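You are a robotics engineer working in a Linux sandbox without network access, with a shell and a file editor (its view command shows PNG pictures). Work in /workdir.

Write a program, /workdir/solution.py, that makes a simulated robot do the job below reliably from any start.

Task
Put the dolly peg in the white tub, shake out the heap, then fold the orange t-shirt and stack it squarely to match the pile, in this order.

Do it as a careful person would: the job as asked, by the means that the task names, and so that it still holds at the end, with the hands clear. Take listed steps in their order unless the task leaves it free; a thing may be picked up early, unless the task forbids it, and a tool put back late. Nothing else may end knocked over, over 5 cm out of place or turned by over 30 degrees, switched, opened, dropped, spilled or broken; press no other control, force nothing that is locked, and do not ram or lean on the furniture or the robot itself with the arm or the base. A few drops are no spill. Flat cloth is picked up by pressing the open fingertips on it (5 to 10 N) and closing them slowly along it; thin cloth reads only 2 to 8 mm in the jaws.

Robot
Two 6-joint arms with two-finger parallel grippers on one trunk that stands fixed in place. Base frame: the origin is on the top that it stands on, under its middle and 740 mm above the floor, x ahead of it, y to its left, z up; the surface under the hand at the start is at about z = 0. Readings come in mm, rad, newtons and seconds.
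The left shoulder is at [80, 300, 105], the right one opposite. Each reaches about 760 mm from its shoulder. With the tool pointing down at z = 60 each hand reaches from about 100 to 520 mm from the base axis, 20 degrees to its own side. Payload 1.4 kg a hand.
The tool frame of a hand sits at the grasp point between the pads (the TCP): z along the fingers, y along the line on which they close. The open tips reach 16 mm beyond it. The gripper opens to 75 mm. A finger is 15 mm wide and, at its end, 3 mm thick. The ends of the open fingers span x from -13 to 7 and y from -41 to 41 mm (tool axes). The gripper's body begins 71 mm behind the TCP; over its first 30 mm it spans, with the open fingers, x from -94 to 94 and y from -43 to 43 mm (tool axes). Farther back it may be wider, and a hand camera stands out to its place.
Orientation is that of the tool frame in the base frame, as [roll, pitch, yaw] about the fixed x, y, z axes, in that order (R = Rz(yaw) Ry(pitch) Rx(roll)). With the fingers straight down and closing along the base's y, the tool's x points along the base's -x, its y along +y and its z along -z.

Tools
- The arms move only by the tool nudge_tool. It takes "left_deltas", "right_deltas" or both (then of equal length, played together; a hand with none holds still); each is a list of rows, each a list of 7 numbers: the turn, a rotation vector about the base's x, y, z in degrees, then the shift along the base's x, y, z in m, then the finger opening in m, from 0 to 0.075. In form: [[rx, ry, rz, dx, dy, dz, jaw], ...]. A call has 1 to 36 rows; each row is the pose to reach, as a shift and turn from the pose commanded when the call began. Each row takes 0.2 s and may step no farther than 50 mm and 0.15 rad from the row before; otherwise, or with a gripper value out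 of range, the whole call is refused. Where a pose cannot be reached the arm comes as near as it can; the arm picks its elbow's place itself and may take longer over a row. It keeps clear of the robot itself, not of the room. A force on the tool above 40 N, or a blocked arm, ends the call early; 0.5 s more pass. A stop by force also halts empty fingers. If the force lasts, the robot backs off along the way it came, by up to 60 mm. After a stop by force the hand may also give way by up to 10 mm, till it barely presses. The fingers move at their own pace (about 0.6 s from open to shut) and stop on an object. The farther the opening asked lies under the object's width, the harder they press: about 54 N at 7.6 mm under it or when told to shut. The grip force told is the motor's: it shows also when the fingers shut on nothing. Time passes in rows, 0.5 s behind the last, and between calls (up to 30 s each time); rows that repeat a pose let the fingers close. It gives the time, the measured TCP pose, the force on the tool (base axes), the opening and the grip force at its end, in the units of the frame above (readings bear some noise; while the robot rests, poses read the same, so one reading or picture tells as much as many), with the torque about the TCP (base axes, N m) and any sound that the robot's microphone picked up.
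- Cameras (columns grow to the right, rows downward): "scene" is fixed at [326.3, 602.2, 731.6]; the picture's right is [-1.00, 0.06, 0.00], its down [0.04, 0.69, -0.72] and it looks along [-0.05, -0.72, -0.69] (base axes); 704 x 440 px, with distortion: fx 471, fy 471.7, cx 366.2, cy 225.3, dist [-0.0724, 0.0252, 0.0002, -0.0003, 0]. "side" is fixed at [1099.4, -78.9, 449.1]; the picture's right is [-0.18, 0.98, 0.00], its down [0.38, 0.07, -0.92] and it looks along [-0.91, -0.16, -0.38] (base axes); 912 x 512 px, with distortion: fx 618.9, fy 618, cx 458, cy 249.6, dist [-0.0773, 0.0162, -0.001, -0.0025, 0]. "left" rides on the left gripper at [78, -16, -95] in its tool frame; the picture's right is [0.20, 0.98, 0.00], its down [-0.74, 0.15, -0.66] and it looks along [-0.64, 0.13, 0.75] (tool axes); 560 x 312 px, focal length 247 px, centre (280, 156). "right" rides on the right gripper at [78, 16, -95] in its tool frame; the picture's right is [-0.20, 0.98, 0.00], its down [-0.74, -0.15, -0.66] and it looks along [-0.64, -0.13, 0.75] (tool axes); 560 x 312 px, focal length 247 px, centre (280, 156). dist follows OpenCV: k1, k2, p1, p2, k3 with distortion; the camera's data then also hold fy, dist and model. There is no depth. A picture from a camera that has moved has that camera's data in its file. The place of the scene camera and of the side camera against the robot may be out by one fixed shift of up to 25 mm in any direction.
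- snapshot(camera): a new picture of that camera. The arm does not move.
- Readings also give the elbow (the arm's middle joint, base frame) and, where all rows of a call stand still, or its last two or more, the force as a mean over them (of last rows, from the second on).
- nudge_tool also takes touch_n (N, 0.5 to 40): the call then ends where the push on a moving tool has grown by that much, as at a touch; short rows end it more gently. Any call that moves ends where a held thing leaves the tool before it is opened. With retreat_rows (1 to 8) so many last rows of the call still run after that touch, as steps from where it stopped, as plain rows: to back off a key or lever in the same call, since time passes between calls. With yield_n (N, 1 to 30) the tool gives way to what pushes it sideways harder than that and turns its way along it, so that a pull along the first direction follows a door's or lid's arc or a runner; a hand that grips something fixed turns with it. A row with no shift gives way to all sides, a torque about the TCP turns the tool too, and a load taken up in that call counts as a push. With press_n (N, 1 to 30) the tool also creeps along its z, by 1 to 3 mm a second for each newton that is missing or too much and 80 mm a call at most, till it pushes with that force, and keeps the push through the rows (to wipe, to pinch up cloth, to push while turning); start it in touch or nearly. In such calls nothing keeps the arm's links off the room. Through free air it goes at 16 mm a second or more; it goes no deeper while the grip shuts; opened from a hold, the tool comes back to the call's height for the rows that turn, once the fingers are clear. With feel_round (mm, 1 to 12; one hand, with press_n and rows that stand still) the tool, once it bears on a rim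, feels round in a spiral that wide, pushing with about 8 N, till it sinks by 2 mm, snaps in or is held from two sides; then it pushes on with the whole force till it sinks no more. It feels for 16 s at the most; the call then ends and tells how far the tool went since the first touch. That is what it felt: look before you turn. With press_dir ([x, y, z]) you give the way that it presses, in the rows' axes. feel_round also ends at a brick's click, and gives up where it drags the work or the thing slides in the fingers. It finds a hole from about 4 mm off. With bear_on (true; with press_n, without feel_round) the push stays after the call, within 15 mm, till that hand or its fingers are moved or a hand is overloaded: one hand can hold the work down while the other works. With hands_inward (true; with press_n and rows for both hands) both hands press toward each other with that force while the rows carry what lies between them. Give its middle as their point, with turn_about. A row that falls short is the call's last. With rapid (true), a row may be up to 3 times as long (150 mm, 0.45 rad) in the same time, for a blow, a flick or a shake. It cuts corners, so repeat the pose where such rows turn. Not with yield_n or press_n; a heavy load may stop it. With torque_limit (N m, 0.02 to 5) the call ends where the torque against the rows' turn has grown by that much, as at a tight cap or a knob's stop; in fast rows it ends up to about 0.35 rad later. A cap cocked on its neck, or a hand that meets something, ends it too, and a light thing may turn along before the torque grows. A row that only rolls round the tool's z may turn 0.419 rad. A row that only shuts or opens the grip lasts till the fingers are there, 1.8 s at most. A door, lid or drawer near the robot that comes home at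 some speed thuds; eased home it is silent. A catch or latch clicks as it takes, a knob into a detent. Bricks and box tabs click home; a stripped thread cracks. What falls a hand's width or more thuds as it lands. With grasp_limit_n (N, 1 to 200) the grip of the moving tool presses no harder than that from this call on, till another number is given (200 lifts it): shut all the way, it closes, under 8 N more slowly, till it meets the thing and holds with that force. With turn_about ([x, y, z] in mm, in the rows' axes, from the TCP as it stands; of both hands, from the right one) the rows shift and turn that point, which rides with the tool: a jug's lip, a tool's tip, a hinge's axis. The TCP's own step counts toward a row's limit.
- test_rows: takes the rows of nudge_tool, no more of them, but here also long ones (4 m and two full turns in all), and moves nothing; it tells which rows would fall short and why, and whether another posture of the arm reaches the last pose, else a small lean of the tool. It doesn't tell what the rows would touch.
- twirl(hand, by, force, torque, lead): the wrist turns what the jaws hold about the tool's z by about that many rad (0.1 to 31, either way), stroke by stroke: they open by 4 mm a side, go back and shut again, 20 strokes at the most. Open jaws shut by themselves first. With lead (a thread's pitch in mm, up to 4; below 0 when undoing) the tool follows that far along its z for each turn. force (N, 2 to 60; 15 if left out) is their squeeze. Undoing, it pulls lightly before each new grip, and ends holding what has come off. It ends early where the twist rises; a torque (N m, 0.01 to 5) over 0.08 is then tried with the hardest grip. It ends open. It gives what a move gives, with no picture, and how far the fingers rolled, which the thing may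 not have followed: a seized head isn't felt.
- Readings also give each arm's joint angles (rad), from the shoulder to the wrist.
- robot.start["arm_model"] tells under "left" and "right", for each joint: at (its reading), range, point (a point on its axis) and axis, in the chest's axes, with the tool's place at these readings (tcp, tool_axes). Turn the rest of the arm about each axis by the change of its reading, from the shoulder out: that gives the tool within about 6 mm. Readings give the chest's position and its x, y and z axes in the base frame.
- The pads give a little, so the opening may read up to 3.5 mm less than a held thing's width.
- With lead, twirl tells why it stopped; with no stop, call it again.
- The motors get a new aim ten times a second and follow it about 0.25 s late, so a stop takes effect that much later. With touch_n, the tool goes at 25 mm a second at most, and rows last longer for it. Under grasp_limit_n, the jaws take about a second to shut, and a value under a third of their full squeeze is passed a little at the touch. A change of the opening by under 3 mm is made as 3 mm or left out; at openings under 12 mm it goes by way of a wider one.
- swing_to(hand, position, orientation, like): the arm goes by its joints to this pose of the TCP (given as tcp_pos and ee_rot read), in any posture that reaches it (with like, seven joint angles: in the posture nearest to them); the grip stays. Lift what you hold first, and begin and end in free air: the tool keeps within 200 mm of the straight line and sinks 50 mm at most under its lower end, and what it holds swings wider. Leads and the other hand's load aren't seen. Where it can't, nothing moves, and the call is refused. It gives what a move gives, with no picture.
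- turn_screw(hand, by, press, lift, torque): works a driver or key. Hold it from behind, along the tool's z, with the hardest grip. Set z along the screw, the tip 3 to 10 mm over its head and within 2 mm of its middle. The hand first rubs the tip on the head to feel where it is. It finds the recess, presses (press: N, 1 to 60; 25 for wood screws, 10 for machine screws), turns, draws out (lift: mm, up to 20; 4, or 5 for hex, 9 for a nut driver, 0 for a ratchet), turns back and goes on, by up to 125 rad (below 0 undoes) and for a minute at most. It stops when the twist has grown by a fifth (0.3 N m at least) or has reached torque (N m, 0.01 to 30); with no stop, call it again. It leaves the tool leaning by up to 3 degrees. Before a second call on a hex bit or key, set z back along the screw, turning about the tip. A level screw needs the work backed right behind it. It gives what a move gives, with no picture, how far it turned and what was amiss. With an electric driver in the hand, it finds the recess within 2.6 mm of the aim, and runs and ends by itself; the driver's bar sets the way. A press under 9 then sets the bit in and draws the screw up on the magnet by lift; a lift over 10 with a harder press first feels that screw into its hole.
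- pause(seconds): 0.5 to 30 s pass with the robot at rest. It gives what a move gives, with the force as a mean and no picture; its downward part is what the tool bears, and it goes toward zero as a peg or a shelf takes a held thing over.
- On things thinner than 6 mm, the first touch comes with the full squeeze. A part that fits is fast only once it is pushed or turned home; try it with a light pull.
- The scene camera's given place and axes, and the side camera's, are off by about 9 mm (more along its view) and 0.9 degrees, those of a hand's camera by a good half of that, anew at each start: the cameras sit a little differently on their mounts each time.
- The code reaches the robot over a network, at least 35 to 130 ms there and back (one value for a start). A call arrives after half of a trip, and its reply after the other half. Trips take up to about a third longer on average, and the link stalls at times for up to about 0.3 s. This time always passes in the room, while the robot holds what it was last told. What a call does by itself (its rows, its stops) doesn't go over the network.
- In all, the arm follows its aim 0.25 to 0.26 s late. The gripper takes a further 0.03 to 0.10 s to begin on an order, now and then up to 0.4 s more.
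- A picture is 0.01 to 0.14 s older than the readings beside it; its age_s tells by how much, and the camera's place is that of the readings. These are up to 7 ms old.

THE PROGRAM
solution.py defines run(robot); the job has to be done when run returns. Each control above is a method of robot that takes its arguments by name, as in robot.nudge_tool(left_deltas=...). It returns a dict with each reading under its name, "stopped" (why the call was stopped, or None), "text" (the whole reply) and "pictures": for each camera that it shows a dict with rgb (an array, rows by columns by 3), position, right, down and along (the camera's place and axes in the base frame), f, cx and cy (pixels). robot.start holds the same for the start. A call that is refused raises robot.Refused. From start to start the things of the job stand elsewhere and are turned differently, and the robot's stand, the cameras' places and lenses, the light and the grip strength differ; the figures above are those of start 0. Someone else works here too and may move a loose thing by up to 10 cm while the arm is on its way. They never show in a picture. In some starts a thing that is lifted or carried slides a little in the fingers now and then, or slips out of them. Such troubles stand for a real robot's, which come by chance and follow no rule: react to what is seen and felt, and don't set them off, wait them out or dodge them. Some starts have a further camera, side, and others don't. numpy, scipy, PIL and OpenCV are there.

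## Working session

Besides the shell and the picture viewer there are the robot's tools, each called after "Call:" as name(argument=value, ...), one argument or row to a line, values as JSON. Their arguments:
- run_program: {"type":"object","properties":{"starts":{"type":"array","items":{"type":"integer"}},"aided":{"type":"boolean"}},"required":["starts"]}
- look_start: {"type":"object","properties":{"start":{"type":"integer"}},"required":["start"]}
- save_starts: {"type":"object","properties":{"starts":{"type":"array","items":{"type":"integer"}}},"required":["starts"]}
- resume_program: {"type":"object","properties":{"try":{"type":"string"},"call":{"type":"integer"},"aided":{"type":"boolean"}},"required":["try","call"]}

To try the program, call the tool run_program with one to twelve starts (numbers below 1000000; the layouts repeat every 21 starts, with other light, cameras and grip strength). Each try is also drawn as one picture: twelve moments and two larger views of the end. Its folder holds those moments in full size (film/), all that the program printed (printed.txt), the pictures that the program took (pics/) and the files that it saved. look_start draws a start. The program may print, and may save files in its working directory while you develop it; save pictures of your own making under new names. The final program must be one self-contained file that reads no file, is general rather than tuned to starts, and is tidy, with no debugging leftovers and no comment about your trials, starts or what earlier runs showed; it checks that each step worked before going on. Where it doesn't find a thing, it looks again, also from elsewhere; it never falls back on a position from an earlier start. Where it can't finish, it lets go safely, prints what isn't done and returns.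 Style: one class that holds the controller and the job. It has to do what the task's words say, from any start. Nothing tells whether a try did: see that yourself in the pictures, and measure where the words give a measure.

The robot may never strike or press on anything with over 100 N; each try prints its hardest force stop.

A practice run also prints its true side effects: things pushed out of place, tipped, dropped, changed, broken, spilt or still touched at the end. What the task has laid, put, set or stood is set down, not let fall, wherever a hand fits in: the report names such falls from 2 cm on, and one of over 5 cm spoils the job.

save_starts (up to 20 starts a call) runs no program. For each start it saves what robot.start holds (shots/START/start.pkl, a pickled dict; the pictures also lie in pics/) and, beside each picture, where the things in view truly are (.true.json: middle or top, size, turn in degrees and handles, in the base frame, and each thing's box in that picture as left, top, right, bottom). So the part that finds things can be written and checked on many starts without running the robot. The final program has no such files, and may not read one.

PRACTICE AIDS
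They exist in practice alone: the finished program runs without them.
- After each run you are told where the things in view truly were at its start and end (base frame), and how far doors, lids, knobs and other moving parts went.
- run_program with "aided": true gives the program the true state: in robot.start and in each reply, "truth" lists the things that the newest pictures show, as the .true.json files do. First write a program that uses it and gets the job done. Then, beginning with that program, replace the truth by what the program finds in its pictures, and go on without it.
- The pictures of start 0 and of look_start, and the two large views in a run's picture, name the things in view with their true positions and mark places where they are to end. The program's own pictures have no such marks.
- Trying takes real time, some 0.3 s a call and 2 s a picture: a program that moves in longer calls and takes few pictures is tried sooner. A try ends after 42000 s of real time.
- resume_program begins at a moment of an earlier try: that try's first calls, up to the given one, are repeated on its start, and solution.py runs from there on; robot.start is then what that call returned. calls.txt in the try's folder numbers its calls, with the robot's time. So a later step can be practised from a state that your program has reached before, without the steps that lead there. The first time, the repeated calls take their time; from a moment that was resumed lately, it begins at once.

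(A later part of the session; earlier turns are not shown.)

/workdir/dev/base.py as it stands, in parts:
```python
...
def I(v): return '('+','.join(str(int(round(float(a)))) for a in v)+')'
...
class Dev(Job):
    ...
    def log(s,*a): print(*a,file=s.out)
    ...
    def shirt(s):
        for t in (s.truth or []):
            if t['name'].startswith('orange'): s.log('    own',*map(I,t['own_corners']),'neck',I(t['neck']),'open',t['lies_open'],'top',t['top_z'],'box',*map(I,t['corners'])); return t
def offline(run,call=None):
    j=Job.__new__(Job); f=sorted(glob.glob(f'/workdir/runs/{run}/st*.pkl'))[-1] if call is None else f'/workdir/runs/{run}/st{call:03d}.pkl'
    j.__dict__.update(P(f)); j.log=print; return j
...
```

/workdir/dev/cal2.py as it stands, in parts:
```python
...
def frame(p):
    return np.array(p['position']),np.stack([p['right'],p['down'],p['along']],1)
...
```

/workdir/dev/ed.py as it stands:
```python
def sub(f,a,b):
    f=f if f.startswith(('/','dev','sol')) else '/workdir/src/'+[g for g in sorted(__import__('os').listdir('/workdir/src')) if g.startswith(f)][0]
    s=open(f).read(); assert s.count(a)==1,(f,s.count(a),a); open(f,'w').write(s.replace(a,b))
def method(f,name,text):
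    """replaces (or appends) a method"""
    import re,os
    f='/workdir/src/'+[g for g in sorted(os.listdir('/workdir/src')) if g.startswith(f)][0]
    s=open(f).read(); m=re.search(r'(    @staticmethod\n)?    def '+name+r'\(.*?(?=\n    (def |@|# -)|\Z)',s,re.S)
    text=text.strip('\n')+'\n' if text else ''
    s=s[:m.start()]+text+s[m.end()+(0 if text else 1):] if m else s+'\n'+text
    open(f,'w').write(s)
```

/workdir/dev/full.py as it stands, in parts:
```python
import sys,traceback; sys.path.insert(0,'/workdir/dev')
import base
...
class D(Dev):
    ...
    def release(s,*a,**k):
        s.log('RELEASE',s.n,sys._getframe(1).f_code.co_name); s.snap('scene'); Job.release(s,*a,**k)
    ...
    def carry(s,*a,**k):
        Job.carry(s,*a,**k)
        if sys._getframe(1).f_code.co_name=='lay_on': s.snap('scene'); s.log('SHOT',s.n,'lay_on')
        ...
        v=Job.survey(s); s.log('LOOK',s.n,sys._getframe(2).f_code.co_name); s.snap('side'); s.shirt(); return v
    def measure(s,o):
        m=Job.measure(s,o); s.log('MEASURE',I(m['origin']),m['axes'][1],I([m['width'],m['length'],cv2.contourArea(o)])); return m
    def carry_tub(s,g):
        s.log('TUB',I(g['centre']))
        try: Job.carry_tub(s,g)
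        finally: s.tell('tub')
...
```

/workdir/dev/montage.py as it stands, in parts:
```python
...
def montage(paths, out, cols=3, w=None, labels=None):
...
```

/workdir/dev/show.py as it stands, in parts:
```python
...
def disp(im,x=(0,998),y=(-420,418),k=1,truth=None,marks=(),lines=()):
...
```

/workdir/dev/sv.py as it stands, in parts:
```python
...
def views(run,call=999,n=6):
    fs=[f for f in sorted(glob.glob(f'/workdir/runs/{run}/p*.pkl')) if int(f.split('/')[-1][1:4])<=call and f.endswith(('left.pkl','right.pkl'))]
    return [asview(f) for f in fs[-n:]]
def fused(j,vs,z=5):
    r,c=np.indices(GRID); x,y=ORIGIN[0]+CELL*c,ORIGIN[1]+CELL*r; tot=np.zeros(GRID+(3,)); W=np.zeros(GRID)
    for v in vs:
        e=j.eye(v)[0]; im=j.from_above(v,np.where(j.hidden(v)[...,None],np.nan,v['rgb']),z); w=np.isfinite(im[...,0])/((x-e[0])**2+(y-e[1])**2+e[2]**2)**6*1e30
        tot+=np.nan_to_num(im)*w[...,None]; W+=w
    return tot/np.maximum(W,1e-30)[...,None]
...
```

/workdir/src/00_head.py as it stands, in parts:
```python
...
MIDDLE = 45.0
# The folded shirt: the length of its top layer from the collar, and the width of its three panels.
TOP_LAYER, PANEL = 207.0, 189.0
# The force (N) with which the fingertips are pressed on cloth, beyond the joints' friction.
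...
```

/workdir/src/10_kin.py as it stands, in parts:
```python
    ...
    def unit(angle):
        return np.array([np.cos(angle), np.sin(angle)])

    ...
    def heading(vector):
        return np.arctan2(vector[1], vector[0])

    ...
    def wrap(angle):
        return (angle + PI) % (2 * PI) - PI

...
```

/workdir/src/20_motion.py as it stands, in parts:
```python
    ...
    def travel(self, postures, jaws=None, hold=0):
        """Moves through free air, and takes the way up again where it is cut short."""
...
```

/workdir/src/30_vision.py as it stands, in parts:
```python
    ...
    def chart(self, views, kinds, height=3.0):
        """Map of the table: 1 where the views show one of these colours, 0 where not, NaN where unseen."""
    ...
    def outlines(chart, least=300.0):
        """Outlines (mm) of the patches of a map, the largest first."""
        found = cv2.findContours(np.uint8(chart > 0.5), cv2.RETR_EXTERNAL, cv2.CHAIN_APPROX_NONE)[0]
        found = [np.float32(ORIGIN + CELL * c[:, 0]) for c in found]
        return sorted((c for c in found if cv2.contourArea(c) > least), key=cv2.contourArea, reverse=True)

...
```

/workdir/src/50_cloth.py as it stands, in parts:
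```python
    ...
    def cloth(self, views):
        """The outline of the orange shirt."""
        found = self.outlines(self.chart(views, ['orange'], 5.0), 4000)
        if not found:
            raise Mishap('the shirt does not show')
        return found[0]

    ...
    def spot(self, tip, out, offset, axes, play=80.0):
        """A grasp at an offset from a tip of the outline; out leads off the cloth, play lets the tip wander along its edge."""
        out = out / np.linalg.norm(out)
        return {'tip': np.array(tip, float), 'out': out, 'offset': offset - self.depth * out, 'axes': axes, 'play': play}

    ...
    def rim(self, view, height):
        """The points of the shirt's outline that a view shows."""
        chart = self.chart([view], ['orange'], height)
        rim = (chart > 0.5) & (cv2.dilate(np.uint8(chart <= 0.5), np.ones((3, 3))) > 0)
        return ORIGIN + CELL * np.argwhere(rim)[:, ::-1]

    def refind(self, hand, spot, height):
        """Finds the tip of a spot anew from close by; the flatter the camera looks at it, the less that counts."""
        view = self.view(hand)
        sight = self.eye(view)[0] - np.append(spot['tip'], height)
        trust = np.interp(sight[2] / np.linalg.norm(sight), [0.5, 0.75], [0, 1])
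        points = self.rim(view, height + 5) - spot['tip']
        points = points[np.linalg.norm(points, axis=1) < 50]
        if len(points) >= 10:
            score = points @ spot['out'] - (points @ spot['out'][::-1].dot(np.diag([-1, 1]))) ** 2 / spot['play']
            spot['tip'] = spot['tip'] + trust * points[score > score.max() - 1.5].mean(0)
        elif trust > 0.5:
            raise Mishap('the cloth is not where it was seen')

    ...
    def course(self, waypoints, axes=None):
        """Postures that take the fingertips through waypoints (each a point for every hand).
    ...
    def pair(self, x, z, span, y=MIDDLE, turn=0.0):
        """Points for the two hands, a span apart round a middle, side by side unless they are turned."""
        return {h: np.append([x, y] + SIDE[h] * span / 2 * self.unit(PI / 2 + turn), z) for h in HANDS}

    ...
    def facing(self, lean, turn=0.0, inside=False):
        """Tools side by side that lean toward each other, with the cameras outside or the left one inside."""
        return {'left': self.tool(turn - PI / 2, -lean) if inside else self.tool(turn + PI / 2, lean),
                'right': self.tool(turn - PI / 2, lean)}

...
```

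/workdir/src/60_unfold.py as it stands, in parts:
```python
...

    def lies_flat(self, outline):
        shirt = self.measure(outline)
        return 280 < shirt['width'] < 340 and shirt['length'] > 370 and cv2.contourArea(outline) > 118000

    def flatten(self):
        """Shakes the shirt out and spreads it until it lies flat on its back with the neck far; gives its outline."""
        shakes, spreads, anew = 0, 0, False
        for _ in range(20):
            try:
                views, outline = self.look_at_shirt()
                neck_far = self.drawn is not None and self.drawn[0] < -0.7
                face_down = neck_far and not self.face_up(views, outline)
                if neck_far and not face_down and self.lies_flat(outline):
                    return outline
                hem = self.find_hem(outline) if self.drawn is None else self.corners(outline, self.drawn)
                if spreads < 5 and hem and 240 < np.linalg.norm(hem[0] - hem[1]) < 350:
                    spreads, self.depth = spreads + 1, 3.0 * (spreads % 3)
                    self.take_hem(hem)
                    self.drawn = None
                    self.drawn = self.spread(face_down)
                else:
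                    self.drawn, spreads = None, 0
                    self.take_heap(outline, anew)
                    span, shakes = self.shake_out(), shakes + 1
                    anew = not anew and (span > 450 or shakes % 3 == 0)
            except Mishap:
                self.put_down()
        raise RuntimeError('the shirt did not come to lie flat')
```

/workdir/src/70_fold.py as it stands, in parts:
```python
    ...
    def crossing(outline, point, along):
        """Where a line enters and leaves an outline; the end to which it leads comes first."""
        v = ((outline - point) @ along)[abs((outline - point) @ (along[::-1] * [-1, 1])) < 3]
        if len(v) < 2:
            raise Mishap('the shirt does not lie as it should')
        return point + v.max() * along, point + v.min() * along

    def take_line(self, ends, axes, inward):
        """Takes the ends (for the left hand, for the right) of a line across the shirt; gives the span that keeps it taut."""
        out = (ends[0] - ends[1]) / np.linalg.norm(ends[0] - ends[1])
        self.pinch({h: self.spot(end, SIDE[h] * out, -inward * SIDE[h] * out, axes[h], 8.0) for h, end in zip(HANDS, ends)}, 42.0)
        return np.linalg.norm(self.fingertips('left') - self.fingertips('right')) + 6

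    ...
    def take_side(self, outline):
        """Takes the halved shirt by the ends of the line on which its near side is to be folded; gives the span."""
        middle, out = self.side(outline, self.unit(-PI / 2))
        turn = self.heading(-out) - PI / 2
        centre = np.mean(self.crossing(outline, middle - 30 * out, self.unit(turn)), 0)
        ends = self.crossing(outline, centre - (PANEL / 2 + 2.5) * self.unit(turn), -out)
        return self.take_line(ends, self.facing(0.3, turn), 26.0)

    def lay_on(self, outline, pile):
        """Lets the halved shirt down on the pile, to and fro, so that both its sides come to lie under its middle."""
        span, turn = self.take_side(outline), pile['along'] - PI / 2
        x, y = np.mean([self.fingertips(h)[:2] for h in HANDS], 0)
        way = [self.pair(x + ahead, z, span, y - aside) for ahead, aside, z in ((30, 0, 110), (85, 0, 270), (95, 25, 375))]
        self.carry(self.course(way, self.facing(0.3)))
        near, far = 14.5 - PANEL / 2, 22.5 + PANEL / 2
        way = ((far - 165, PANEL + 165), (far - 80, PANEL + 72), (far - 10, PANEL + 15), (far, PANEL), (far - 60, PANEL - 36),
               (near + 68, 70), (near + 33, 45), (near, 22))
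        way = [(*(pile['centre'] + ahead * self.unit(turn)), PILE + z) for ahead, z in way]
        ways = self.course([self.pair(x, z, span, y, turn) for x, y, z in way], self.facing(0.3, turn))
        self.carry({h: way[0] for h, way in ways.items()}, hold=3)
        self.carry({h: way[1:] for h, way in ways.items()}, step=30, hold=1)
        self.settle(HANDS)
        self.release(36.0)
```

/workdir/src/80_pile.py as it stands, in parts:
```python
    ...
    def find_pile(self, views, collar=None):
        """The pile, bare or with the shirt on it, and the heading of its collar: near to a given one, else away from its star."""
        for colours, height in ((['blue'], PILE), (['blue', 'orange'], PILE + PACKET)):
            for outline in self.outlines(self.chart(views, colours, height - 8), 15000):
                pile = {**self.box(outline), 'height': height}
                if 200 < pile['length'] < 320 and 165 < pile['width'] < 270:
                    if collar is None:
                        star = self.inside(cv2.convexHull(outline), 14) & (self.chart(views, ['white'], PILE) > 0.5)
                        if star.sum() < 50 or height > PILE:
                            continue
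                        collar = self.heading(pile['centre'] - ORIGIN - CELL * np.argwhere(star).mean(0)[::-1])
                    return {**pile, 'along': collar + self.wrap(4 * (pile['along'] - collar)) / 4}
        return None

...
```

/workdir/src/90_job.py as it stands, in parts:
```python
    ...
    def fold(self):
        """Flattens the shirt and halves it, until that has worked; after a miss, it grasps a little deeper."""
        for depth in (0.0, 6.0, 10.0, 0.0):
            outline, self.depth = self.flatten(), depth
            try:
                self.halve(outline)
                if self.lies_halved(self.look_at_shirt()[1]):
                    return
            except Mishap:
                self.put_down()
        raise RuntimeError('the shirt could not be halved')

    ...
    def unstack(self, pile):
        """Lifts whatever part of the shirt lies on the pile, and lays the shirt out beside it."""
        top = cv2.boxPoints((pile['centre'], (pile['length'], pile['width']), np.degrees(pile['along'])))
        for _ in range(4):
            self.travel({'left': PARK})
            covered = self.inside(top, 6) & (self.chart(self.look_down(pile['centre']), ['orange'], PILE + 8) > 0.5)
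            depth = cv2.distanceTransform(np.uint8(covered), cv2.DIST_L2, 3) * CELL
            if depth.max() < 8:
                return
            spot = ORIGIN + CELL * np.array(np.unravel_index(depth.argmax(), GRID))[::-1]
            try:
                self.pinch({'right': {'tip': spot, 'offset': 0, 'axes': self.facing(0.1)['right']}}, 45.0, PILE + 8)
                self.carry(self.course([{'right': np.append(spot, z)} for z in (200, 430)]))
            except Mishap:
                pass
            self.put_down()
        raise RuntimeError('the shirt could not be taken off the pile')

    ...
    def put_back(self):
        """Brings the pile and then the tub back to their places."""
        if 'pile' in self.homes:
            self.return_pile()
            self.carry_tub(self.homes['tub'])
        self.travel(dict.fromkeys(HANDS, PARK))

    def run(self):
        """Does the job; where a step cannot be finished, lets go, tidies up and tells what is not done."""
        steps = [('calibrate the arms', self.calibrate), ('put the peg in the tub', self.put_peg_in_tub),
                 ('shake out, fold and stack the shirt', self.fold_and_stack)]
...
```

View /workdir/view/a.png

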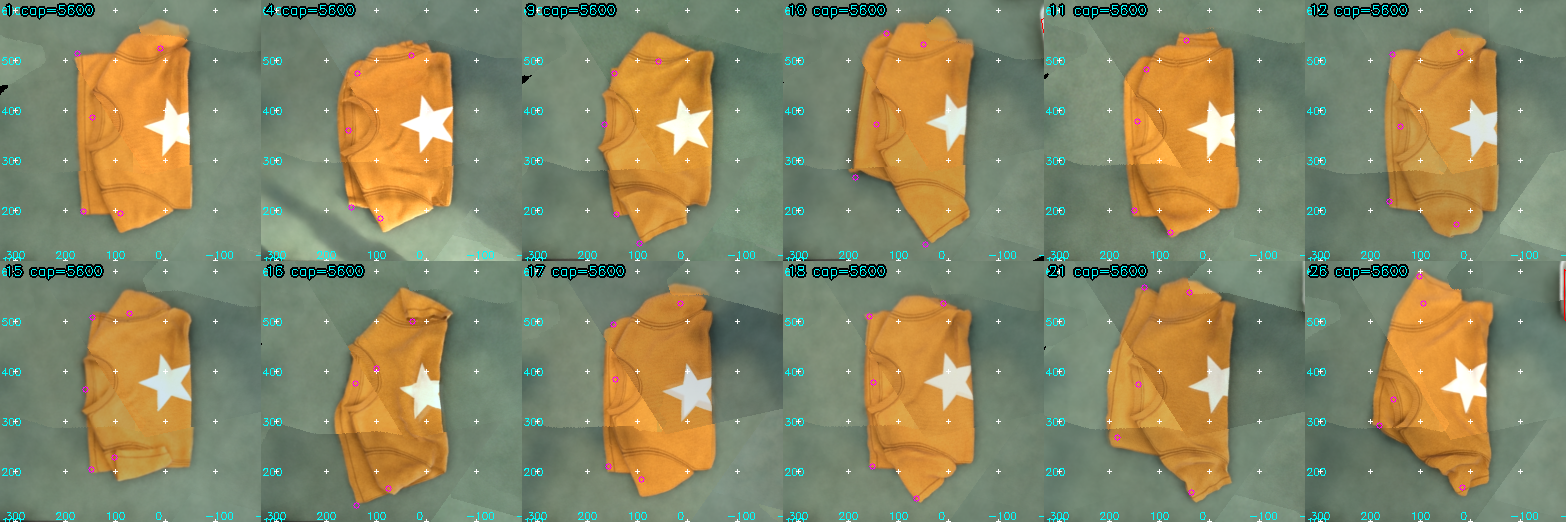

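```bash
cd /workdir; cp -r src backup/src_ctx14; cat > /tmp/e.py <<'EOF'
import sys; sys.path.insert(0,'/workdir/dev')
from ed import *
method('70','measure','''
    def measure(self, views, outline):
        """The frame of a shirt that lies flat, face up and with its neck far, or None.

        It holds the middle of the star, the star's axes (left, ahead) and where the body's sides lie along the first.
        """
        pale = np.nan_to_num(self.chart(views, ['white', 'pale'], 8.0)) * self.inside(cv2.convexHull(outline), 0)
        for star in self.outlines(pale, 3200)[:1]:
            cells = self.cells(self.inside(star, 0))
            middle = cells.mean(0)
            turn = np.angle((((cells - middle) @ [1, 1j]) ** 5).sum()) / 5
            axes = np.array([self.unit(turn + PI / 2), self.unit(turn)])
            u, v = axes @ (outline - middle).T
            if 130 < v.max() < 210 and v.min() < -190 and cv2.contourArea(outline) > 118000:
                sides = [np.median(u[(abs(v + 80) < 35) & (side * u > 0)]) for side in (1, -1)]
                if 280 < sides[0] - sides[1] < 340:
                    return {'star': middle, 'axes': axes, 'sides': sides, 'outline': outline}
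        return None
''')
method('70','halve','''
    def halve(self, shirt):
        """Hangs the shirt from the line across its middle and lays it down on its lower half, collar to the left."""
        left, ahead = shirt['axes']
        middle = shirt['star'] - BELOW_STAR * ahead
        ends = [middle + np.clip((end - middle) @ left, side - 25, side + 25) * left
                for end, side in zip(self.crossing(shirt['outline'], middle, left), shirt['sides'])]
        span = self.take_line(ends, self.facing(0.25, self.heading(ahead)), 22.0)
        self.drawn = None
        way = ((370, 45, 120, 0), (370, 45, 270, 0), (360, 70, 270, 0.5), (350, 120, 270, 1.0), (335, 200, 265, 1.5))
        self.carry(self.course([self.pair(x, z, span, y, turn) for x, y, z, turn in way],
                               [self.facing(0.3, turn) for *_, turn in way]), hold=2)
        way = ((335, 240, 225), (340, 190, 175), (346, 115, 145), (352, 50, 80), (356, 0, 35), (360, -40, 8))
        self.carry(self.course([self.pair(x, z, span, y, 1.55) for x, y, z in way], self.facing(0.3, 1.55)), step=35)
        self.release(40.0)
''')
sub('70','''        ends = [middle + np.clip((end - middle) @ left, side - 25, side + 25) * left
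                for end, side in zip(self.crossing(shirt['outline'], middle, left), shirt['sides'])]
''','''        ends = [end if abs((end - middle) @ left) < abs(side) + 12 else middle + side * left
                for end, side in zip(self.crossing(shirt['outline'], middle, left), shirt['sides'])]
''')
sub('70','centre - (PANEL / 2 + 2.5) * self.unit(turn)','centre - PANEL / 2 * self.unit(turn)')
sub('70',"way = [(*(pile['centre'] + ahead * self.unit(turn)), PILE + z) for ahead, z in way]","centre = pile['centre'] - 6 * self.unit(pile['along'])\n        way = [(*(centre + ahead * self.unit(turn)), PILE + z) for ahead, z in way]")
method('60','lies_flat','')
sub('60','''                if neck_far and not face_down and self.lies_flat(outline):
                    return outline
''','''                shirt = neck_far and self.measure(views, outline)
                if shirt:
                    return shirt
''')
sub('60','with the neck far; gives its outline.','with the neck far; gives its frame.')
sub('90','''            outline, self.depth = self.flatten(), depth
            try:
                self.halve(outline)''','''            shirt, self.depth = self.flatten(), depth
            try:
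                self.halve(shirt)''')
sub('00','''# The folded shirt: the length of its top layer from the collar, and the width of its three panels.
TOP_LAYER, PANEL = 207.0, 189.0''','''# The folded shirt: how far below the middle of its star it is halved, and the width of its top panel.
BELOW_STAR, PANEL = 46.0, 189.0''')
sub('50','''            spot['tip'] = spot['tip'] + trust * points[score > score.max() - 1.5].mean(0)
''','''            shift = points[score > score.max() - 1.5].mean(0)
            if np.linalg.norm(shift) < 1.6 * spot['play']:
                spot['tip'] = spot['tip'] + trust * shift
''')
sub('50','''        rim = (chart > 0.5) & (cv2.dilate(np.uint8(chart <= 0.5), np.ones((3, 3))) > 0)
        return ORIGIN + CELL * np.argwhere(rim)[:, ::-1]
''','''        return self.cells((chart > 0.5) & (cv2.dilate(np.uint8(chart <= 0.5), np.ones((3, 3))) > 0))
''')
sub('30','''    @staticmethod
    def inside(outline, margin):''','''    @staticmethod
    def cells(mask):
        """Where the marked cells of a map lie."""
        return ORIGIN + CELL * np.argwhere(mask)[:, ::-1]

    @staticmethod
    def inside(outline, margin):''')
sub('80',"self.heading(pile['centre'] - ORIGIN - CELL * np.argwhere(star).mean(0)[::-1])","self.heading(pile['centre'] - self.cells(star).mean(0))")
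sub('90',"spot = ORIGIN + CELL * np.array(np.unravel_index(depth.argmax(), GRID))[::-1]","spot = self.cells(depth == depth.max())[0]")
sub('dev/full.py','''    def measure(s,o):
        m=Job.measure(s,o); s.log('MEASURE',I(m['origin']),m['axes'][1],I([m['width'],m['length'],cv2.contourArea(o)])); return m''','''    def measure(s,v,o):
        m=Job.measure(s,v,o); s.log('MEASURE',m and (I(m['star']),m['axes'][1],I(m['sides'])),cv2.contourArea(o)); return m''')
EOF
python /tmp/e.py; cat > dev/meas.py <<'EOF'
"""meas.py RUN..: measure() on every look that followed a straight spread"""
import sys; sys.path.insert(0,'/workdir/dev')
from sv import *
import re
ims=[];labs=[]
for run in sys.argv[1:]:
  for d in sorted(glob.glob(f'/workdir/runs/{run}_*'),key=lambda d:int(d.split('start')[-1].split('_')[0])):
    r=d.split('/')[-1]; L=open(d+'/log.txt').read().split('\n'); last=None
    for i,l in enumerate(L):
        if l.startswith('LOOK'): last=int(l.split()[1])
        if l.startswith('MEASURE') and last:
            c=last; last=None
            j=offline(r,c); vs=views(r,c,6); o=j.cloth(vs); m=j.measure(vs,o); pts=[]
            if m:
                left,ahead=m['axes']; mid=m['star']-BELOW_STAR*ahead; cr=j.crossing(o,mid,left)
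                pts=[end if abs((end-mid)@left)<abs(side)+12 else mid+side*left for end,side in zip(cr,m['sides'])]
                u,v=m['axes']@(o-m['star']).T
                print(r,c,'sides',I(m['sides']),'cross',I([(e-mid)@left for e in cr]),'v',I([v.min(),v.max()]),cv2.contourArea(o))
            else: print(r,c,None,cv2.contourArea(o))
            ims.append(disp(fused(j,vs),(130,600),(-190,290),.9,None,pts,[np.array(pts)] if pts else [])); labs.append(f'{r}:{c}')
montage(ims,'/workdir/view/a.png',min(len(ims),7),None,labs)
EOF
python dev/meas.py 055 052
```

```text
055_start1 225 sides (166,-156) cross (162,-155) v (-227,177) 130058.0
055_start4 230 sides (160,-144) cross (161,-140) v (-244,165) 118880.0
055_start9 228 None 116894.0
055_start9 255 sides (160,-145) cross (160,-141) v (-241,160) 122432.0
055_start10 174 sides (150,-153) cross (151,-152) v (-272,170) 133946.0
055_start11 226 sides (158,-153) cross (159,-154) v (-238,176) 127916.0
055_start12 240 sides (163,-156) cross (163,-155) v (-230,171) 128240.0
055_start15 226 None 116742.0
055_start15 257 sides (170,-138) cross (169,-135) v (-244,170) 122082.0
055_start16 231 None 102950.0
055_start16 260 None 108890.0
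055_start16 289 None 109952.0
055_start16 352 sides (155,-157) cross (156,-160) v (-233,174) 120830.0
055_start17 229 sides (152,-169) cross (148,-166) v (-209,173) 123150.0
055_start18 229 sides (162,-145) cross (158,-139) v (-224,165) 119646.0
055_start21 173 sides (163,-158) cross (165,-159) v (-250,176) 140818.0
055_start26 202 sides (149,-161) cross (150,-160) v (-271,149) 125376.0
```

View /workdir/view/a.png

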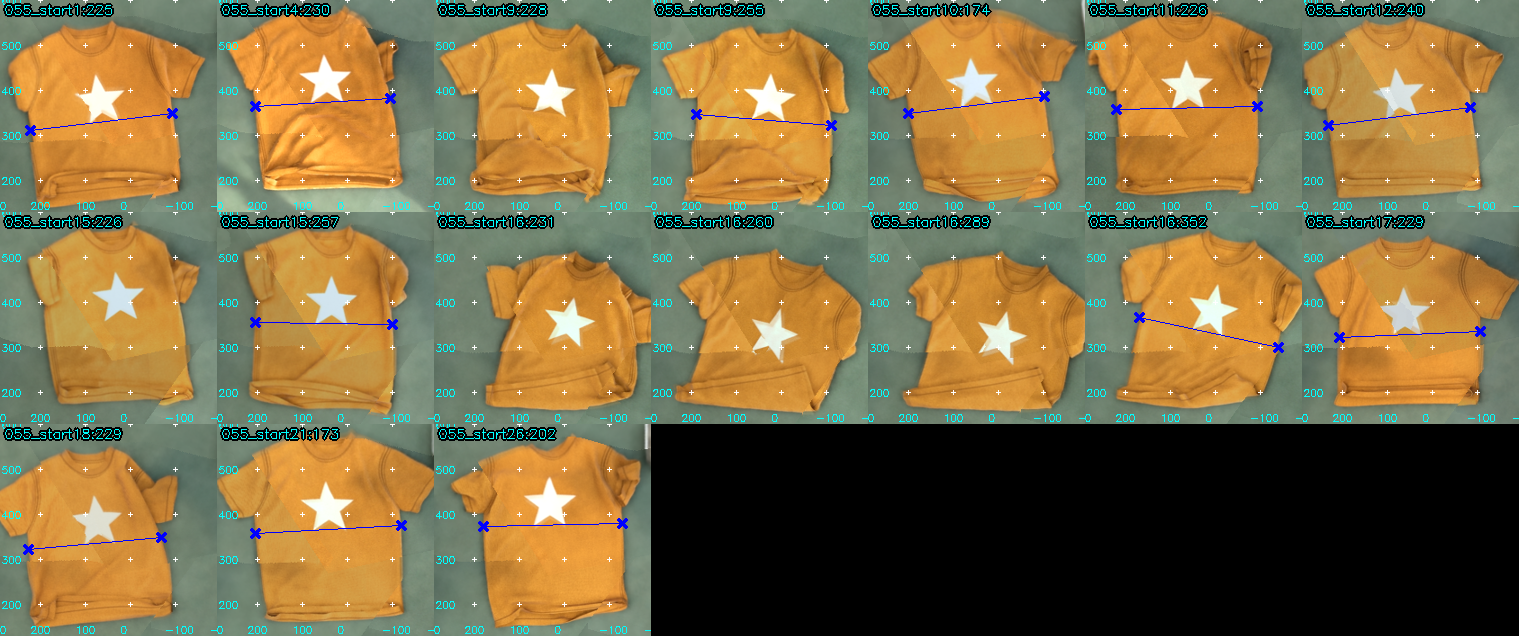

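```bash
cd /workdir; cat > /tmp/e.py <<'EOF'
import sys; sys.path.insert(0,'/workdir/dev')
from ed import *
sub('90','''            self.carry_tub(self.homes['tub'])
        self.travel(dict.fromkeys(HANDS, PARK))
''','''            self.carry_tub(self.homes['tub'])
            pile, home = self.blocks['pile'], self.homes['pile']
            if np.linalg.norm(pile['centre'] - home['centre']) > 50 or abs(self.wrap(pile['along'] - home['along'])) > PI / 6:
                raise RuntimeError('the pile has come to stand beside its place')
        self.travel(dict.fromkeys(HANDS, PARK))
''')
EOF
python /tmp/e.py; cat > solution.py <<'EOF'
import sys; sys.path.insert(0,'/workdir/dev')
from full import run
EOF
python -c "
import sys; sys.path.insert(0,'/workdir/dev'); import full"; for i in 1 2 3 4 5 6; do echo "BELOW_STAR=46,cap=9000"; echo "BELOW_STAR=52,cap=9000"; done > queue.txt
```

```text
(no output)
```

Call:
run_program(
  starts=[43,44,45,46,48,49,50,55,56,58,61,62],
  aided=true,
)

```text
start 43: the program ran to its end; ended at 643 s after 470 calls; force stops 0; side effects: none; picture: runs/057_start43/film.png
truly, at the start (base frame, mm): dolly peg middle [451.0, -272.0, 9.0], turned 3.0 degrees; dolly tub top [538.0, -276.0, 4.0], turned 2.0 degrees; orange t-shirt middle [236.0, -197.0, 32.0], its own corners (two of the hem, then the upper outer ends) [[240.0, -276.0, 1.0], [231.0, -204.0, 1.0], [334.0, -148.0, 1.0], [159.0, -252.0, 1.0]], the middle of its top edge [258.0, -113.0, 5.0], 21% lying open; white tub middle [538.0, -276.0, 23.0], turned 2.0 degrees; folded blue t-shirt middle [761.0, -186.0, 31.0], turned 28.0 degrees; folded white t-shirt middle [773.0, -184.0, 10.0], turned 25.0 degrees; slab glass board middle [97.0, 228.0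, -196.0], turned 180.0 degrees
truly, at the end (base frame, mm): dolly peg middle [514.0, -276.0, 13.0], turned -3.0 degrees; dolly tub top [539.0, -268.0, 4.0], turned 0.0 degrees; orange t-shirt middle [759.0, -202.0, 51.0], its own corners (two of the hem, then the upper outer ends) [[674.0, -125.0, 43.0], [744.0, -135.0, 43.0], [759.0, -227.0, 44.0], [734.0, -166.0, 47.0]], the middle of its top edge [718.0, -95.0, 46.0], 32% lying open
BELOW_STAR=46,cap=9000
misfit 16

start 44: the program ran to its end; ended at 1075 s after 871 calls; force stops 0; side effects: none; picture: runs/057_start44/film.png
truly, at the start (base frame, mm): dolly peg middle [447.0, -257.0, 9.0], turned -1.0 degrees; dolly tub top [536.0, -271.0, 4.0], turned 1.0 degrees; orange t-shirt middle [254.0, -203.0, 32.0], its own corners (two of the hem, then the upper outer ends) [[250.0, -124.0, 1.0], [259.0, -196.0, 1.0], [156.0, -252.0, 1.0], [331.0, -148.0, 1.0]], the middle of its top edge [232.0, -287.0, 5.0], 21% lying open; white tub middle [536.0, -271.0, 23.0], turned 1.0 degrees; folded blue t-shirt middle [763.0, -242.0, 31.0], turned 20.0 degrees; folded white t-shirt middle [769.0, -239.0, 10.0], turned 17.0 degrees
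truly, at the end (base frame, mm): dolly peg middle [549.0, -266.0, 13.0], turned 0.0 degrees; dolly tub top [542.0, -261.0, 4.0], turned 0.0 degrees; orange t-shirt middle [503.0, 191.0, 19.0], its own corners (two of the hem, then the upper outer ends) [[513.0, 244.0, 6.0], [453.0, 209.0, 4.0], [478.0, 161.0, 1.0], [454.0, 182.0, 8.0]], the middle of its top edge [590.0, 293.0, 2.0], 25% lying open
BELOW_STAR=52,cap=9000
misfit 26
298 None
423 the shirt does not show
446 the cloth is not in the fingers
468 the cloth is not in the fingers
490 the cloth is not in the fingers
512 the cloth is not in the fingers
534 the cloth is not in the fingers
556 the cloth is not in the fingers
578 the cloth is not in the fingers
600 the cloth is not in the fingers
622 the cloth is not in the fingers
644 the cloth is not in the fingers
666 the cloth is not in the fingers
688 the cloth is not in the fingers
710 the cloth is not in the fingers
732 the cloth is not in the fingers
754 the cloth is not in the fingers
776 the cloth is not in the fingers
798 the cloth is not in the fingers
820 the cloth is not in the fingers
842 the cloth is not in the fingers
Stopped: the shirt did not come to lie flat
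845 None
Not done: shake out, fold and stack the shirt

start 45: the program ran to its end; ended at 602 s after 445 calls; force stops 0; side effects: none; picture: runs/057_start45/film.png
truly, at the start (base frame, mm): dolly peg middle [444.0, -224.0, 9.0], turned 10.0 degrees; dolly tub top [545.0, -240.0, 4.0], turned -1.0 degrees; orange t-shirt middle [254.0, -203.0, 32.0], its own corners (two of the hem, then the upper outer ends) [[250.0, -124.0, 1.0], [259.0, -196.0, 1.0], [156.0, -252.0, 1.0], [331.0, -148.0, 1.0]], the middle of its top edge [232.0, -287.0, 5.0], 21% lying open; white tub middle [545.0, -240.0, 23.0], turned -1.0 degrees; folded blue t-shirt middle [812.0, -163.0, 31.0], turned 30.0 degrees
truly, at the end (base frame, mm): dolly peg middle [557.0, -231.0, 13.0], turned -1.0 degrees; dolly tub top [548.0, -228.0, 4.0], turned 0.0 degrees; orange t-shirt middle [809.0, -168.0, 55.0], its own corners (two of the hem, then the upper outer ends) [[721.0, -97.0, 45.0], [791.0, -73.0, 43.0], [770.0, -150.0, 44.0], [804.0, -156.0, 53.0]], the middle of its top edge [752.0, -83.0, 49.0], 29% lying open
BELOW_STAR=46,cap=9000
misfit 22

start 46: the program ran to its end; ended at 686 s after 475 calls; force stops 0; side effects: none; picture: runs/057_start46/film.png
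truly, at the start (base frame, mm): dolly peg middle [447.0, -279.0, 9.0], turned 13.0 degrees; dolly tub top [542.0, -308.0, 4.0], turned 4.0 degrees; orange t-shirt middle [236.0, -197.0, 32.0], its own corners (two of the hem, then the upper outer ends) [[240.0, -276.0, 1.0], [231.0, -204.0, 1.0], [334.0, -148.0, 1.0], [159.0, -252.0, 1.0]], the middle of its top edge [258.0, -113.0, 5.0], 21% lying open; white tub middle [542.0, -308.0, 23.0], turned 4.0 degrees; folded blue t-shirt middle [777.0, -206.0, 31.0], turned 20.0 degrees; folded white t-shirt middle [783.0, -204.0, 10.0], turned 18.0 degrees
truly, at the end (base frame, mm): dolly peg middle [546.0, -298.0, 13.0], turned 4.0 degrees; dolly tub top [545.0, -301.0, 4.0], turned 4.0 degrees; orange t-shirt middle [772.0, -210.0, 55.0], its own corners (two of the hem, then the upper outer ends) [[709.0, -136.0, 43.0], [747.0, -157.0, 43.0], [758.0, -232.0, 47.0], [762.0, -167.0, 49.0]], the middle of its top edge [733.0, -93.0, 43.0], 31% lying open
BELOW_STAR=52,cap=9000
misfit 15

start 48: the program ran to its end; ended at 545 s after 424 calls; force stops 0; side effects: none; picture: runs/057_start48/film.png
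truly, at the start (base frame, mm): dolly peg middle [446.0, -257.0, 9.0], turned 2.0 degrees; dolly tub top [544.0, -294.0, 4.0], turned 2.0 degrees; orange t-shirt middle [254.0, -203.0, 32.0], its own corners (two of the hem, then the upper outer ends) [[250.0, -124.0, 1.0], [259.0, -196.0, 1.0], [156.0, -252.0, 1.0], [331.0, -148.0, 1.0]], the middle of its top edge [232.0, -287.0, 5.0], 21% lying open; white tub middle [544.0, -294.0, 23.0], turned 2.0 degrees; folded blue t-shirt middle [763.0, -157.0, 31.0], turned 5.0 degrees; folded white t-shirt middle [768.0, -155.0, 10.0], turned 2.0 degrees
truly, at the end (base frame, mm): dolly peg middle [552.0, -282.0, 13.0], turned 4.0 degrees; dolly tub top [548.0, -282.0, 4.0], turned 4.0 degrees; orange t-shirt middle [771.0, -164.0, 53.0], its own corners (two of the hem, then the upper outer ends) [[743.0, -76.0, 43.0], [750.0, -110.0, 43.0], [777.0, -139.0, 44.0], [786.0, -135.0, 61.0]], the middle of its top edge [743.0, -45.0, 46.0], 32% lying open
BELOW_STAR=52,cap=9000
misfit 25

start 49: the program ran to its end; ended at 715 s after 542 calls; force stops 0; side effects: dolly tub was pushed out of place; picture: runs/057_start49/film.png
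truly, at the start (base frame, mm): dolly peg middle [435.0, -298.0, 9.0], turned -18.0 degrees; dolly tub top [536.0, -287.0, 4.0], turned 0.0 degrees; orange t-shirt middle [254.0, -203.0, 32.0], its own corners (two of the hem, then the upper outer ends) [[250.0, -124.0, 1.0], [259.0, -196.0, 1.0], [156.0, -252.0, 1.0], [331.0, -148.0, 1.0]], the middle of its top edge [232.0, -287.0, 5.0], 21% lying open; white tub middle [536.0, -287.0, 23.0], turned 0.0 degrees; folded blue t-shirt middle [745.0, -189.0, 31.0], turned 17.0 degrees; folded white t-shirt middle [749.0, -187.0, 10.0], turned 14.0 degrees
truly, at the end (base frame, mm): dolly peg middle [235.0, -359.0, 13.0], turned 94.0 degrees; dolly tub top [230.0, -353.0, 4.0], turned -90.0 degrees; orange t-shirt middle [734.0, -184.0, 57.0], its own corners (two of the hem, then the upper outer ends) [[709.0, -95.0, 43.0], [769.0, -76.0, 43.0], [741.0, -190.0, 42.0], [714.0, -132.0, 49.0]], the middle of its top edge [707.0, -83.0, 48.0], 29% lying open; folded blue t-shirt middle [731.0, -188.0, 31.0], turned 15.0 degrees; folded white t-shirt middle [739.0, -184.0, 10.0], turned 14.0 degrees
BELOW_STAR=46,cap=9000
154 the cloth is not in the fingers
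misfit 24
Stopped: the pile could not be pushed back
537 None
Not done: put the pile and the tub back in their places

start 50: the program ran to its end; ended at 567 s after 437 calls; force stops 0; side effects: none; picture: runs/057_start50/film.png
truly, at the start (base frame, mm): dolly peg middle [446.0, -225.0, 9.0], turned 15.0 degrees; dolly tub top [552.0, -299.0, 4.0], turned -3.0 degrees; orange t-shirt middle [254.0, -203.0, 32.0], its own corners (two of the hem, then the upper outer ends) [[250.0, -124.0, 1.0], [259.0, -196.0, 1.0], [156.0, -252.0, 1.0], [331.0, -148.0, 1.0]], the middle of its top edge [232.0, -287.0, 5.0], 21% lying open; white tub middle [552.0, -299.0, 23.0], turned -3.0 degrees; folded blue t-shirt middle [770.0, -216.0, 31.0], turned 27.0 degrees; folded white t-shirt middle [781.0, -214.0, 10.0], turned 24.0 degrees
truly, at the end (base frame, mm): dolly peg middle [570.0, -285.0, 13.0], turned -2.0 degrees; dolly tub top [563.0, -287.0, 4.0], turned -1.0 degrees; orange t-shirt middle [774.0, -232.0, 55.0], its own corners (two of the hem, then the upper outer ends) [[694.0, -184.0, 43.0], [743.0, -155.0, 44.0], [742.0, -224.0, 42.0], [738.0, -222.0, 45.0]], the middle of its top edge [725.0, -137.0, 43.0], 31% lying open
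BELOW_STAR=52,cap=9000
misfit 21

start 55: the program ran to its end; ended at 562 s after 418 calls; force stops 0; side effects: none; picture: runs/057_start55/film.png
truly, at the start (base frame, mm): dolly peg middle [452.0, -244.0, 9.0], turned 11.0 degrees; dolly tub top [550.0, -255.0, 4.0], turned 4.0 degrees; orange t-shirt middle [254.0, -203.0, 32.0], its own corners (two of the hem, then the upper outer ends) [[250.0, -124.0, 1.0], [259.0, -196.0, 1.0], [156.0, -252.0, 1.0], [331.0, -148.0, 1.0]], the middle of its top edge [232.0, -287.0, 5.0], 21% lying open; white tub middle [550.0, -255.0, 23.0], turned 4.0 degrees; folded blue t-shirt middle [734.0, -267.0, 31.0], turned 7.0 degrees; folded white t-shirt middle [738.0, -265.0, 10.0], turned 4.0 degrees
truly, at the end (base frame, mm): dolly peg middle [552.0, -254.0, 13.0], turned 7.0 degrees; dolly tub top [551.0, -247.0, 4.0], turned 4.0 degrees; orange t-shirt middle [724.0, -271.0, 57.0], its own corners (two of the hem, then the upper outer ends) [[698.0, -197.0, 43.0], [751.0, -199.0, 49.0], [715.0, -302.0, 43.0], [702.0, -238.0, 49.0]], the middle of its top edge [732.0, -156.0, 43.0], 29% lying open
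BELOW_STAR=52,cap=9000
misfit 11

start 56: the program ran to its end; ended at 555 s after 423 calls; force stops 0; side effects: none; picture: runs/057_start56/film.png
truly, at the start (base frame, mm): dolly peg middle [434.0, -286.0, 9.0], turned -8.0 degrees; dolly tub top [550.0, -284.0, 4.0], turned -8.0 degrees; orange t-shirt middle [254.0, -203.0, 32.0], its own corners (two of the hem, then the upper outer ends) [[250.0, -124.0, 1.0], [259.0, -196.0, 1.0], [156.0, -252.0, 1.0], [331.0, -148.0, 1.0]], the middle of its top edge [232.0, -287.0, 5.0], 21% lying open; white tub middle [550.0, -284.0, 23.0], turned -8.0 degrees; folded blue t-shirt middle [776.0, -214.0, 31.0], turned 8.0 degrees; folded white t-shirt middle [780.0, -212.0, 10.0], turned 5.0 degrees
truly, at the end (base frame, mm): dolly peg middle [558.0, -279.0, 13.0], turned -9.0 degrees; dolly tub top [555.0, -275.0, 4.0], turned -7.0 degrees; orange t-shirt middle [773.0, -225.0, 57.0], its own corners (two of the hem, then the upper outer ends) [[743.0, -136.0, 43.0], [772.0, -158.0, 43.0], [772.0, -260.0, 43.0], [766.0, -208.0, 51.0]], the middle of its top edge [761.0, -115.0, 46.0], 29% lying open
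BELOW_STAR=46,cap=9000
misfit 16

start 58: the program ran to its end; ended at 620 s after 472 calls; force stops 0; side effects: none; picture: runs/057_start58/film.png
truly, at the start (base frame, mm): dolly peg middle [444.0, -259.0, 9.0], turned -5.0 degrees; dolly tub top [554.0, -298.0, 4.0], turned 15.0 degrees; orange t-shirt middle [236.0, -197.0, 32.0], its own corners (two of the hem, then the upper outer ends) [[240.0, -276.0, 1.0], [231.0, -204.0, 1.0], [334.0, -148.0, 1.0], [159.0, -252.0, 1.0]], the middle of its top edge [258.0, -113.0, 5.0], 21% lying open; white tub middle [554.0, -298.0, 23.0], turned 15.0 degrees; folded blue t-shirt middle [765.0, -226.0, 31.0], turned -3.0 degrees; folded white t-shirt middle [776.0, -228.0, 10.0], turned -5.0 degrees
truly, at the end (base frame, mm): dolly peg middle [557.0, -284.0, 13.0], turned 12.0 degrees; dolly tub top [561.0, -287.0, 4.0], turned 15.0 degrees; orange t-shirt middle [757.0, -239.0, 54.0], its own corners (two of the hem, then the upper outer ends) [[758.0, -139.0, 45.0], [799.0, -181.0, 43.0], [758.0, -230.0, 46.0], [797.0, -223.0, 58.0]], the middle of its top edge [782.0, -121.0, 43.0], 31% lying open
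BELOW_STAR=52,cap=9000
misfit 20

start 61: the program ran to its end; ended at 531 s after 414 calls; force stops 0; side effects: none; picture: runs/057_start61/film.png
truly, at the start (base frame, mm): dolly peg middle [450.0, -277.0, 9.0], turned 3.0 degrees; dolly tub top [542.0, -281.0, 4.0], turned -7.0 degrees; orange t-shirt middle [254.0, -203.0, 32.0], its own corners (two of the hem, then the upper outer ends) [[250.0, -124.0, 1.0], [259.0, -196.0, 1.0], [156.0, -252.0, 1.0], [331.0, -148.0, 1.0]], the middle of its top edge [232.0, -287.0, 5.0], 21% lying open; white tub middle [542.0, -281.0, 23.0], turned -7.0 degrees; folded blue t-shirt middle [756.0, -229.0, 31.0], turned -7.0 degrees; beige planet arm middle [526.0, -163.0, -142.0], turned -180.0 degrees; folded white t-shirt middle [770.0, -232.0, 10.0], turned -9.0 degrees; planet arm board middle [520.0, -50.0, -192.0], turned 180.0 degrees
truly, at the end (base frame, mm): dolly peg middle [549.0, -276.0, 13.0], turned -10.0 degrees; dolly tub top [544.0, -276.0, 4.0], turned -6.0 degrees; orange t-shirt middle [741.0, -238.0, 55.0], its own corners (two of the hem, then the upper outer ends) [[737.0, -139.0, 43.0], [794.0, -150.0, 43.0], [735.0, -238.0, 43.0], [722.0, -225.0, 60.0]], the middle of its top edge [769.0, -137.0, 57.0], 31% lying open
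BELOW_STAR=46,cap=9000
misfit 18

start 62: the program ran to its end; ended at 565 s after 411 calls; force stops 0; side effects: none; picture: runs/057_start62/film.png
truly, at the start (base frame, mm): dolly peg middle [435.0, -228.0, 9.0], turned -7.0 degrees; dolly tub top [549.0, -244.0, 4.0], turned 3.0 degrees; orange t-shirt middle [254.0, -203.0, 32.0], its own corners (two of the hem, then the upper outer ends) [[250.0, -124.0, 1.0], [259.0, -196.0, 1.0], [156.0, -252.0, 1.0], [331.0, -148.0, 1.0]], the middle of its top edge [232.0, -287.0, 5.0], 21% lying open; white tub middle [549.0, -244.0, 23.0], turned 3.0 degrees; fretwork board middle [527.0, 228.0, -190.0], turned 180.0 degrees; folded blue t-shirt middle [800.0, -194.0, 31.0], turned 35.0 degrees; slab glass board middle [97.0, 228.0, -196.0], turned 180.0 degrees; folded white t-shirt middle [811.0, -192.0, 10.0], turned 33.0 degrees
truly, at the end (base frame, mm): dolly peg middle [545.0, -238.0, 13.0], turned 177.0 degrees; dolly tub top [547.0, -233.0, 4.0], turned 2.0 degrees; orange t-shirt middle [796.0, -197.0, 54.0], its own corners (two of the hem, then the upper outer ends) [[704.0, -121.0, 44.0], [751.0, -101.0, 43.0], [781.0, -206.0, 42.0], [787.0, -185.0, 49.0]], the middle of its top edge [728.0, -122.0, 51.0], 29% lying open
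BELOW_STAR=46,cap=9000
misfit 8
```

```bash
cd /workdir; python dev/pk.py 057; cp view/a.png view/b.png; W=h python dev/res.py 057; grep -h PACKET runs/057_*/log.txt
```

```text
43 BELOW_STAR=46 w ['6.0', '4.2'] seen-true (-12,-4) box (-111,-94) (107,-125) (84,75) (-108,81) neck (9,91) hem (-43,88) (12,43) sl (-20,-44) (-11,22) top 83.0
44 BELOW_STAR=52 w ['4.9', '4.1'] seen-true (0,1) box (-86,-113) (97,-108) (104,87) (-71,100) neck (7,99) hem (-4,69) (2,21) sl (7,26) (25,-9) top 82.0
45 BELOW_STAR=46 w ['4.9', '4.4'] seen-true (5,5) box (-88,-105) (80,-90) (88,102) (-89,103) neck (2,90) hem (-31,97) (40,77) sl (-21,26) (4,2) top 98.0
46 BELOW_STAR=52 w ['5.6', '5.3'] seen-true (1,5) box (-88,-100) (85,-118) (99,88) (-95,100) neck (12,110) hem (-27,80) (-1,47) sl (-20,-27) (10,31) top 93.0
48 BELOW_STAR=52 w ['3.9', '3.6'] seen-true (8,5) box (-88,-107) (101,-107) (113,76) (-79,100) neck (1,103) hem (-3,73) (-1,38) sl (23,6) (31,9) top 79.0
49 BELOW_STAR=46 w ['4.5', '1.8'] seen-true (-9,7) box (-80,-103) (98,-80) (91,99) (-89,109) neck (2,108) hem (2,96) (65,99) sl (8,-5) (-3,59) top 88.0
50 BELOW_STAR=52 w ['4.8', '4.2'] seen-true (8,4) box (-102,-94) (107,-85) (112,101) (-83,100) neck (16,105) hem (-35,81) (22,79) sl (-16,22) (-19,26) top 81.0
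55 BELOW_STAR=52 w ['5.5', '6.3'] seen-true (-3,-4) box (-98,-96) (92,-92) (72,102) (-99,102) neck (16,102) hem (-22,65) (29,58) sl (-15,-41) (-22,24) top 97.0
56 BELOW_STAR=46 w ['4.8', '2.9'] seen-true (-10,-1) box (-91,-102) (117,-88) (90,77) (-99,93) neck (3,96) hem (-18,77) (9,52) sl (-4,-49) (-4,3) top 93.0
58 BELOW_STAR=52 w ['5.1', '4.1'] seen-true (7,3) box (99,-109) (97,87) (-92,98) (-94,-102) neck (-2,106) hem (-20,82) (31,54) sl (5,-5) (40,12) top 79.0
61 BELOW_STAR=46 w ['5.9', '2.3'] seen-true (-1,3) box (109,-87) (82,103) (-98,100) (-101,-106) neck (1,96) hem (-29,87) (28,87) sl (-12,-10) (-27,0) top 88.0
62 BELOW_STAR=46 w ['5.1', '4.5'] seen-true (-14,-1) box (-82,-110) (98,-108) (81,109) (-92,102) neck (-6,87) hem (-25,103) (25,90) sl (-16,-10) (1,1) top 75.0
PACKET 344 (-124,-105) (113,109) 0.85
PACKET 286 (-138,-115) (110,93) 0.87
PACKET 305 (-128,-114) (108,101) 0.89
PACKET 349 (-126,-107) (123,98) 0.88
PACKET 304 (-128,-117) (114,97) 0.89
PACKET 316 (-100,-116) (121,96) 0.92
PACKET 290 (-111,-115) (114,104) 0.87
PACKET 292 (-109,-103) (120,103) 0.87
PACKET 298 (-122,-110) (112,103) 0.84
PACKET 365 (-128,-111) (116,106) 0.84
PACKET 293 (-112,-109) (102,108) 0.93
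PACKET 285 (-121,-102) (111,100) 0.92
```

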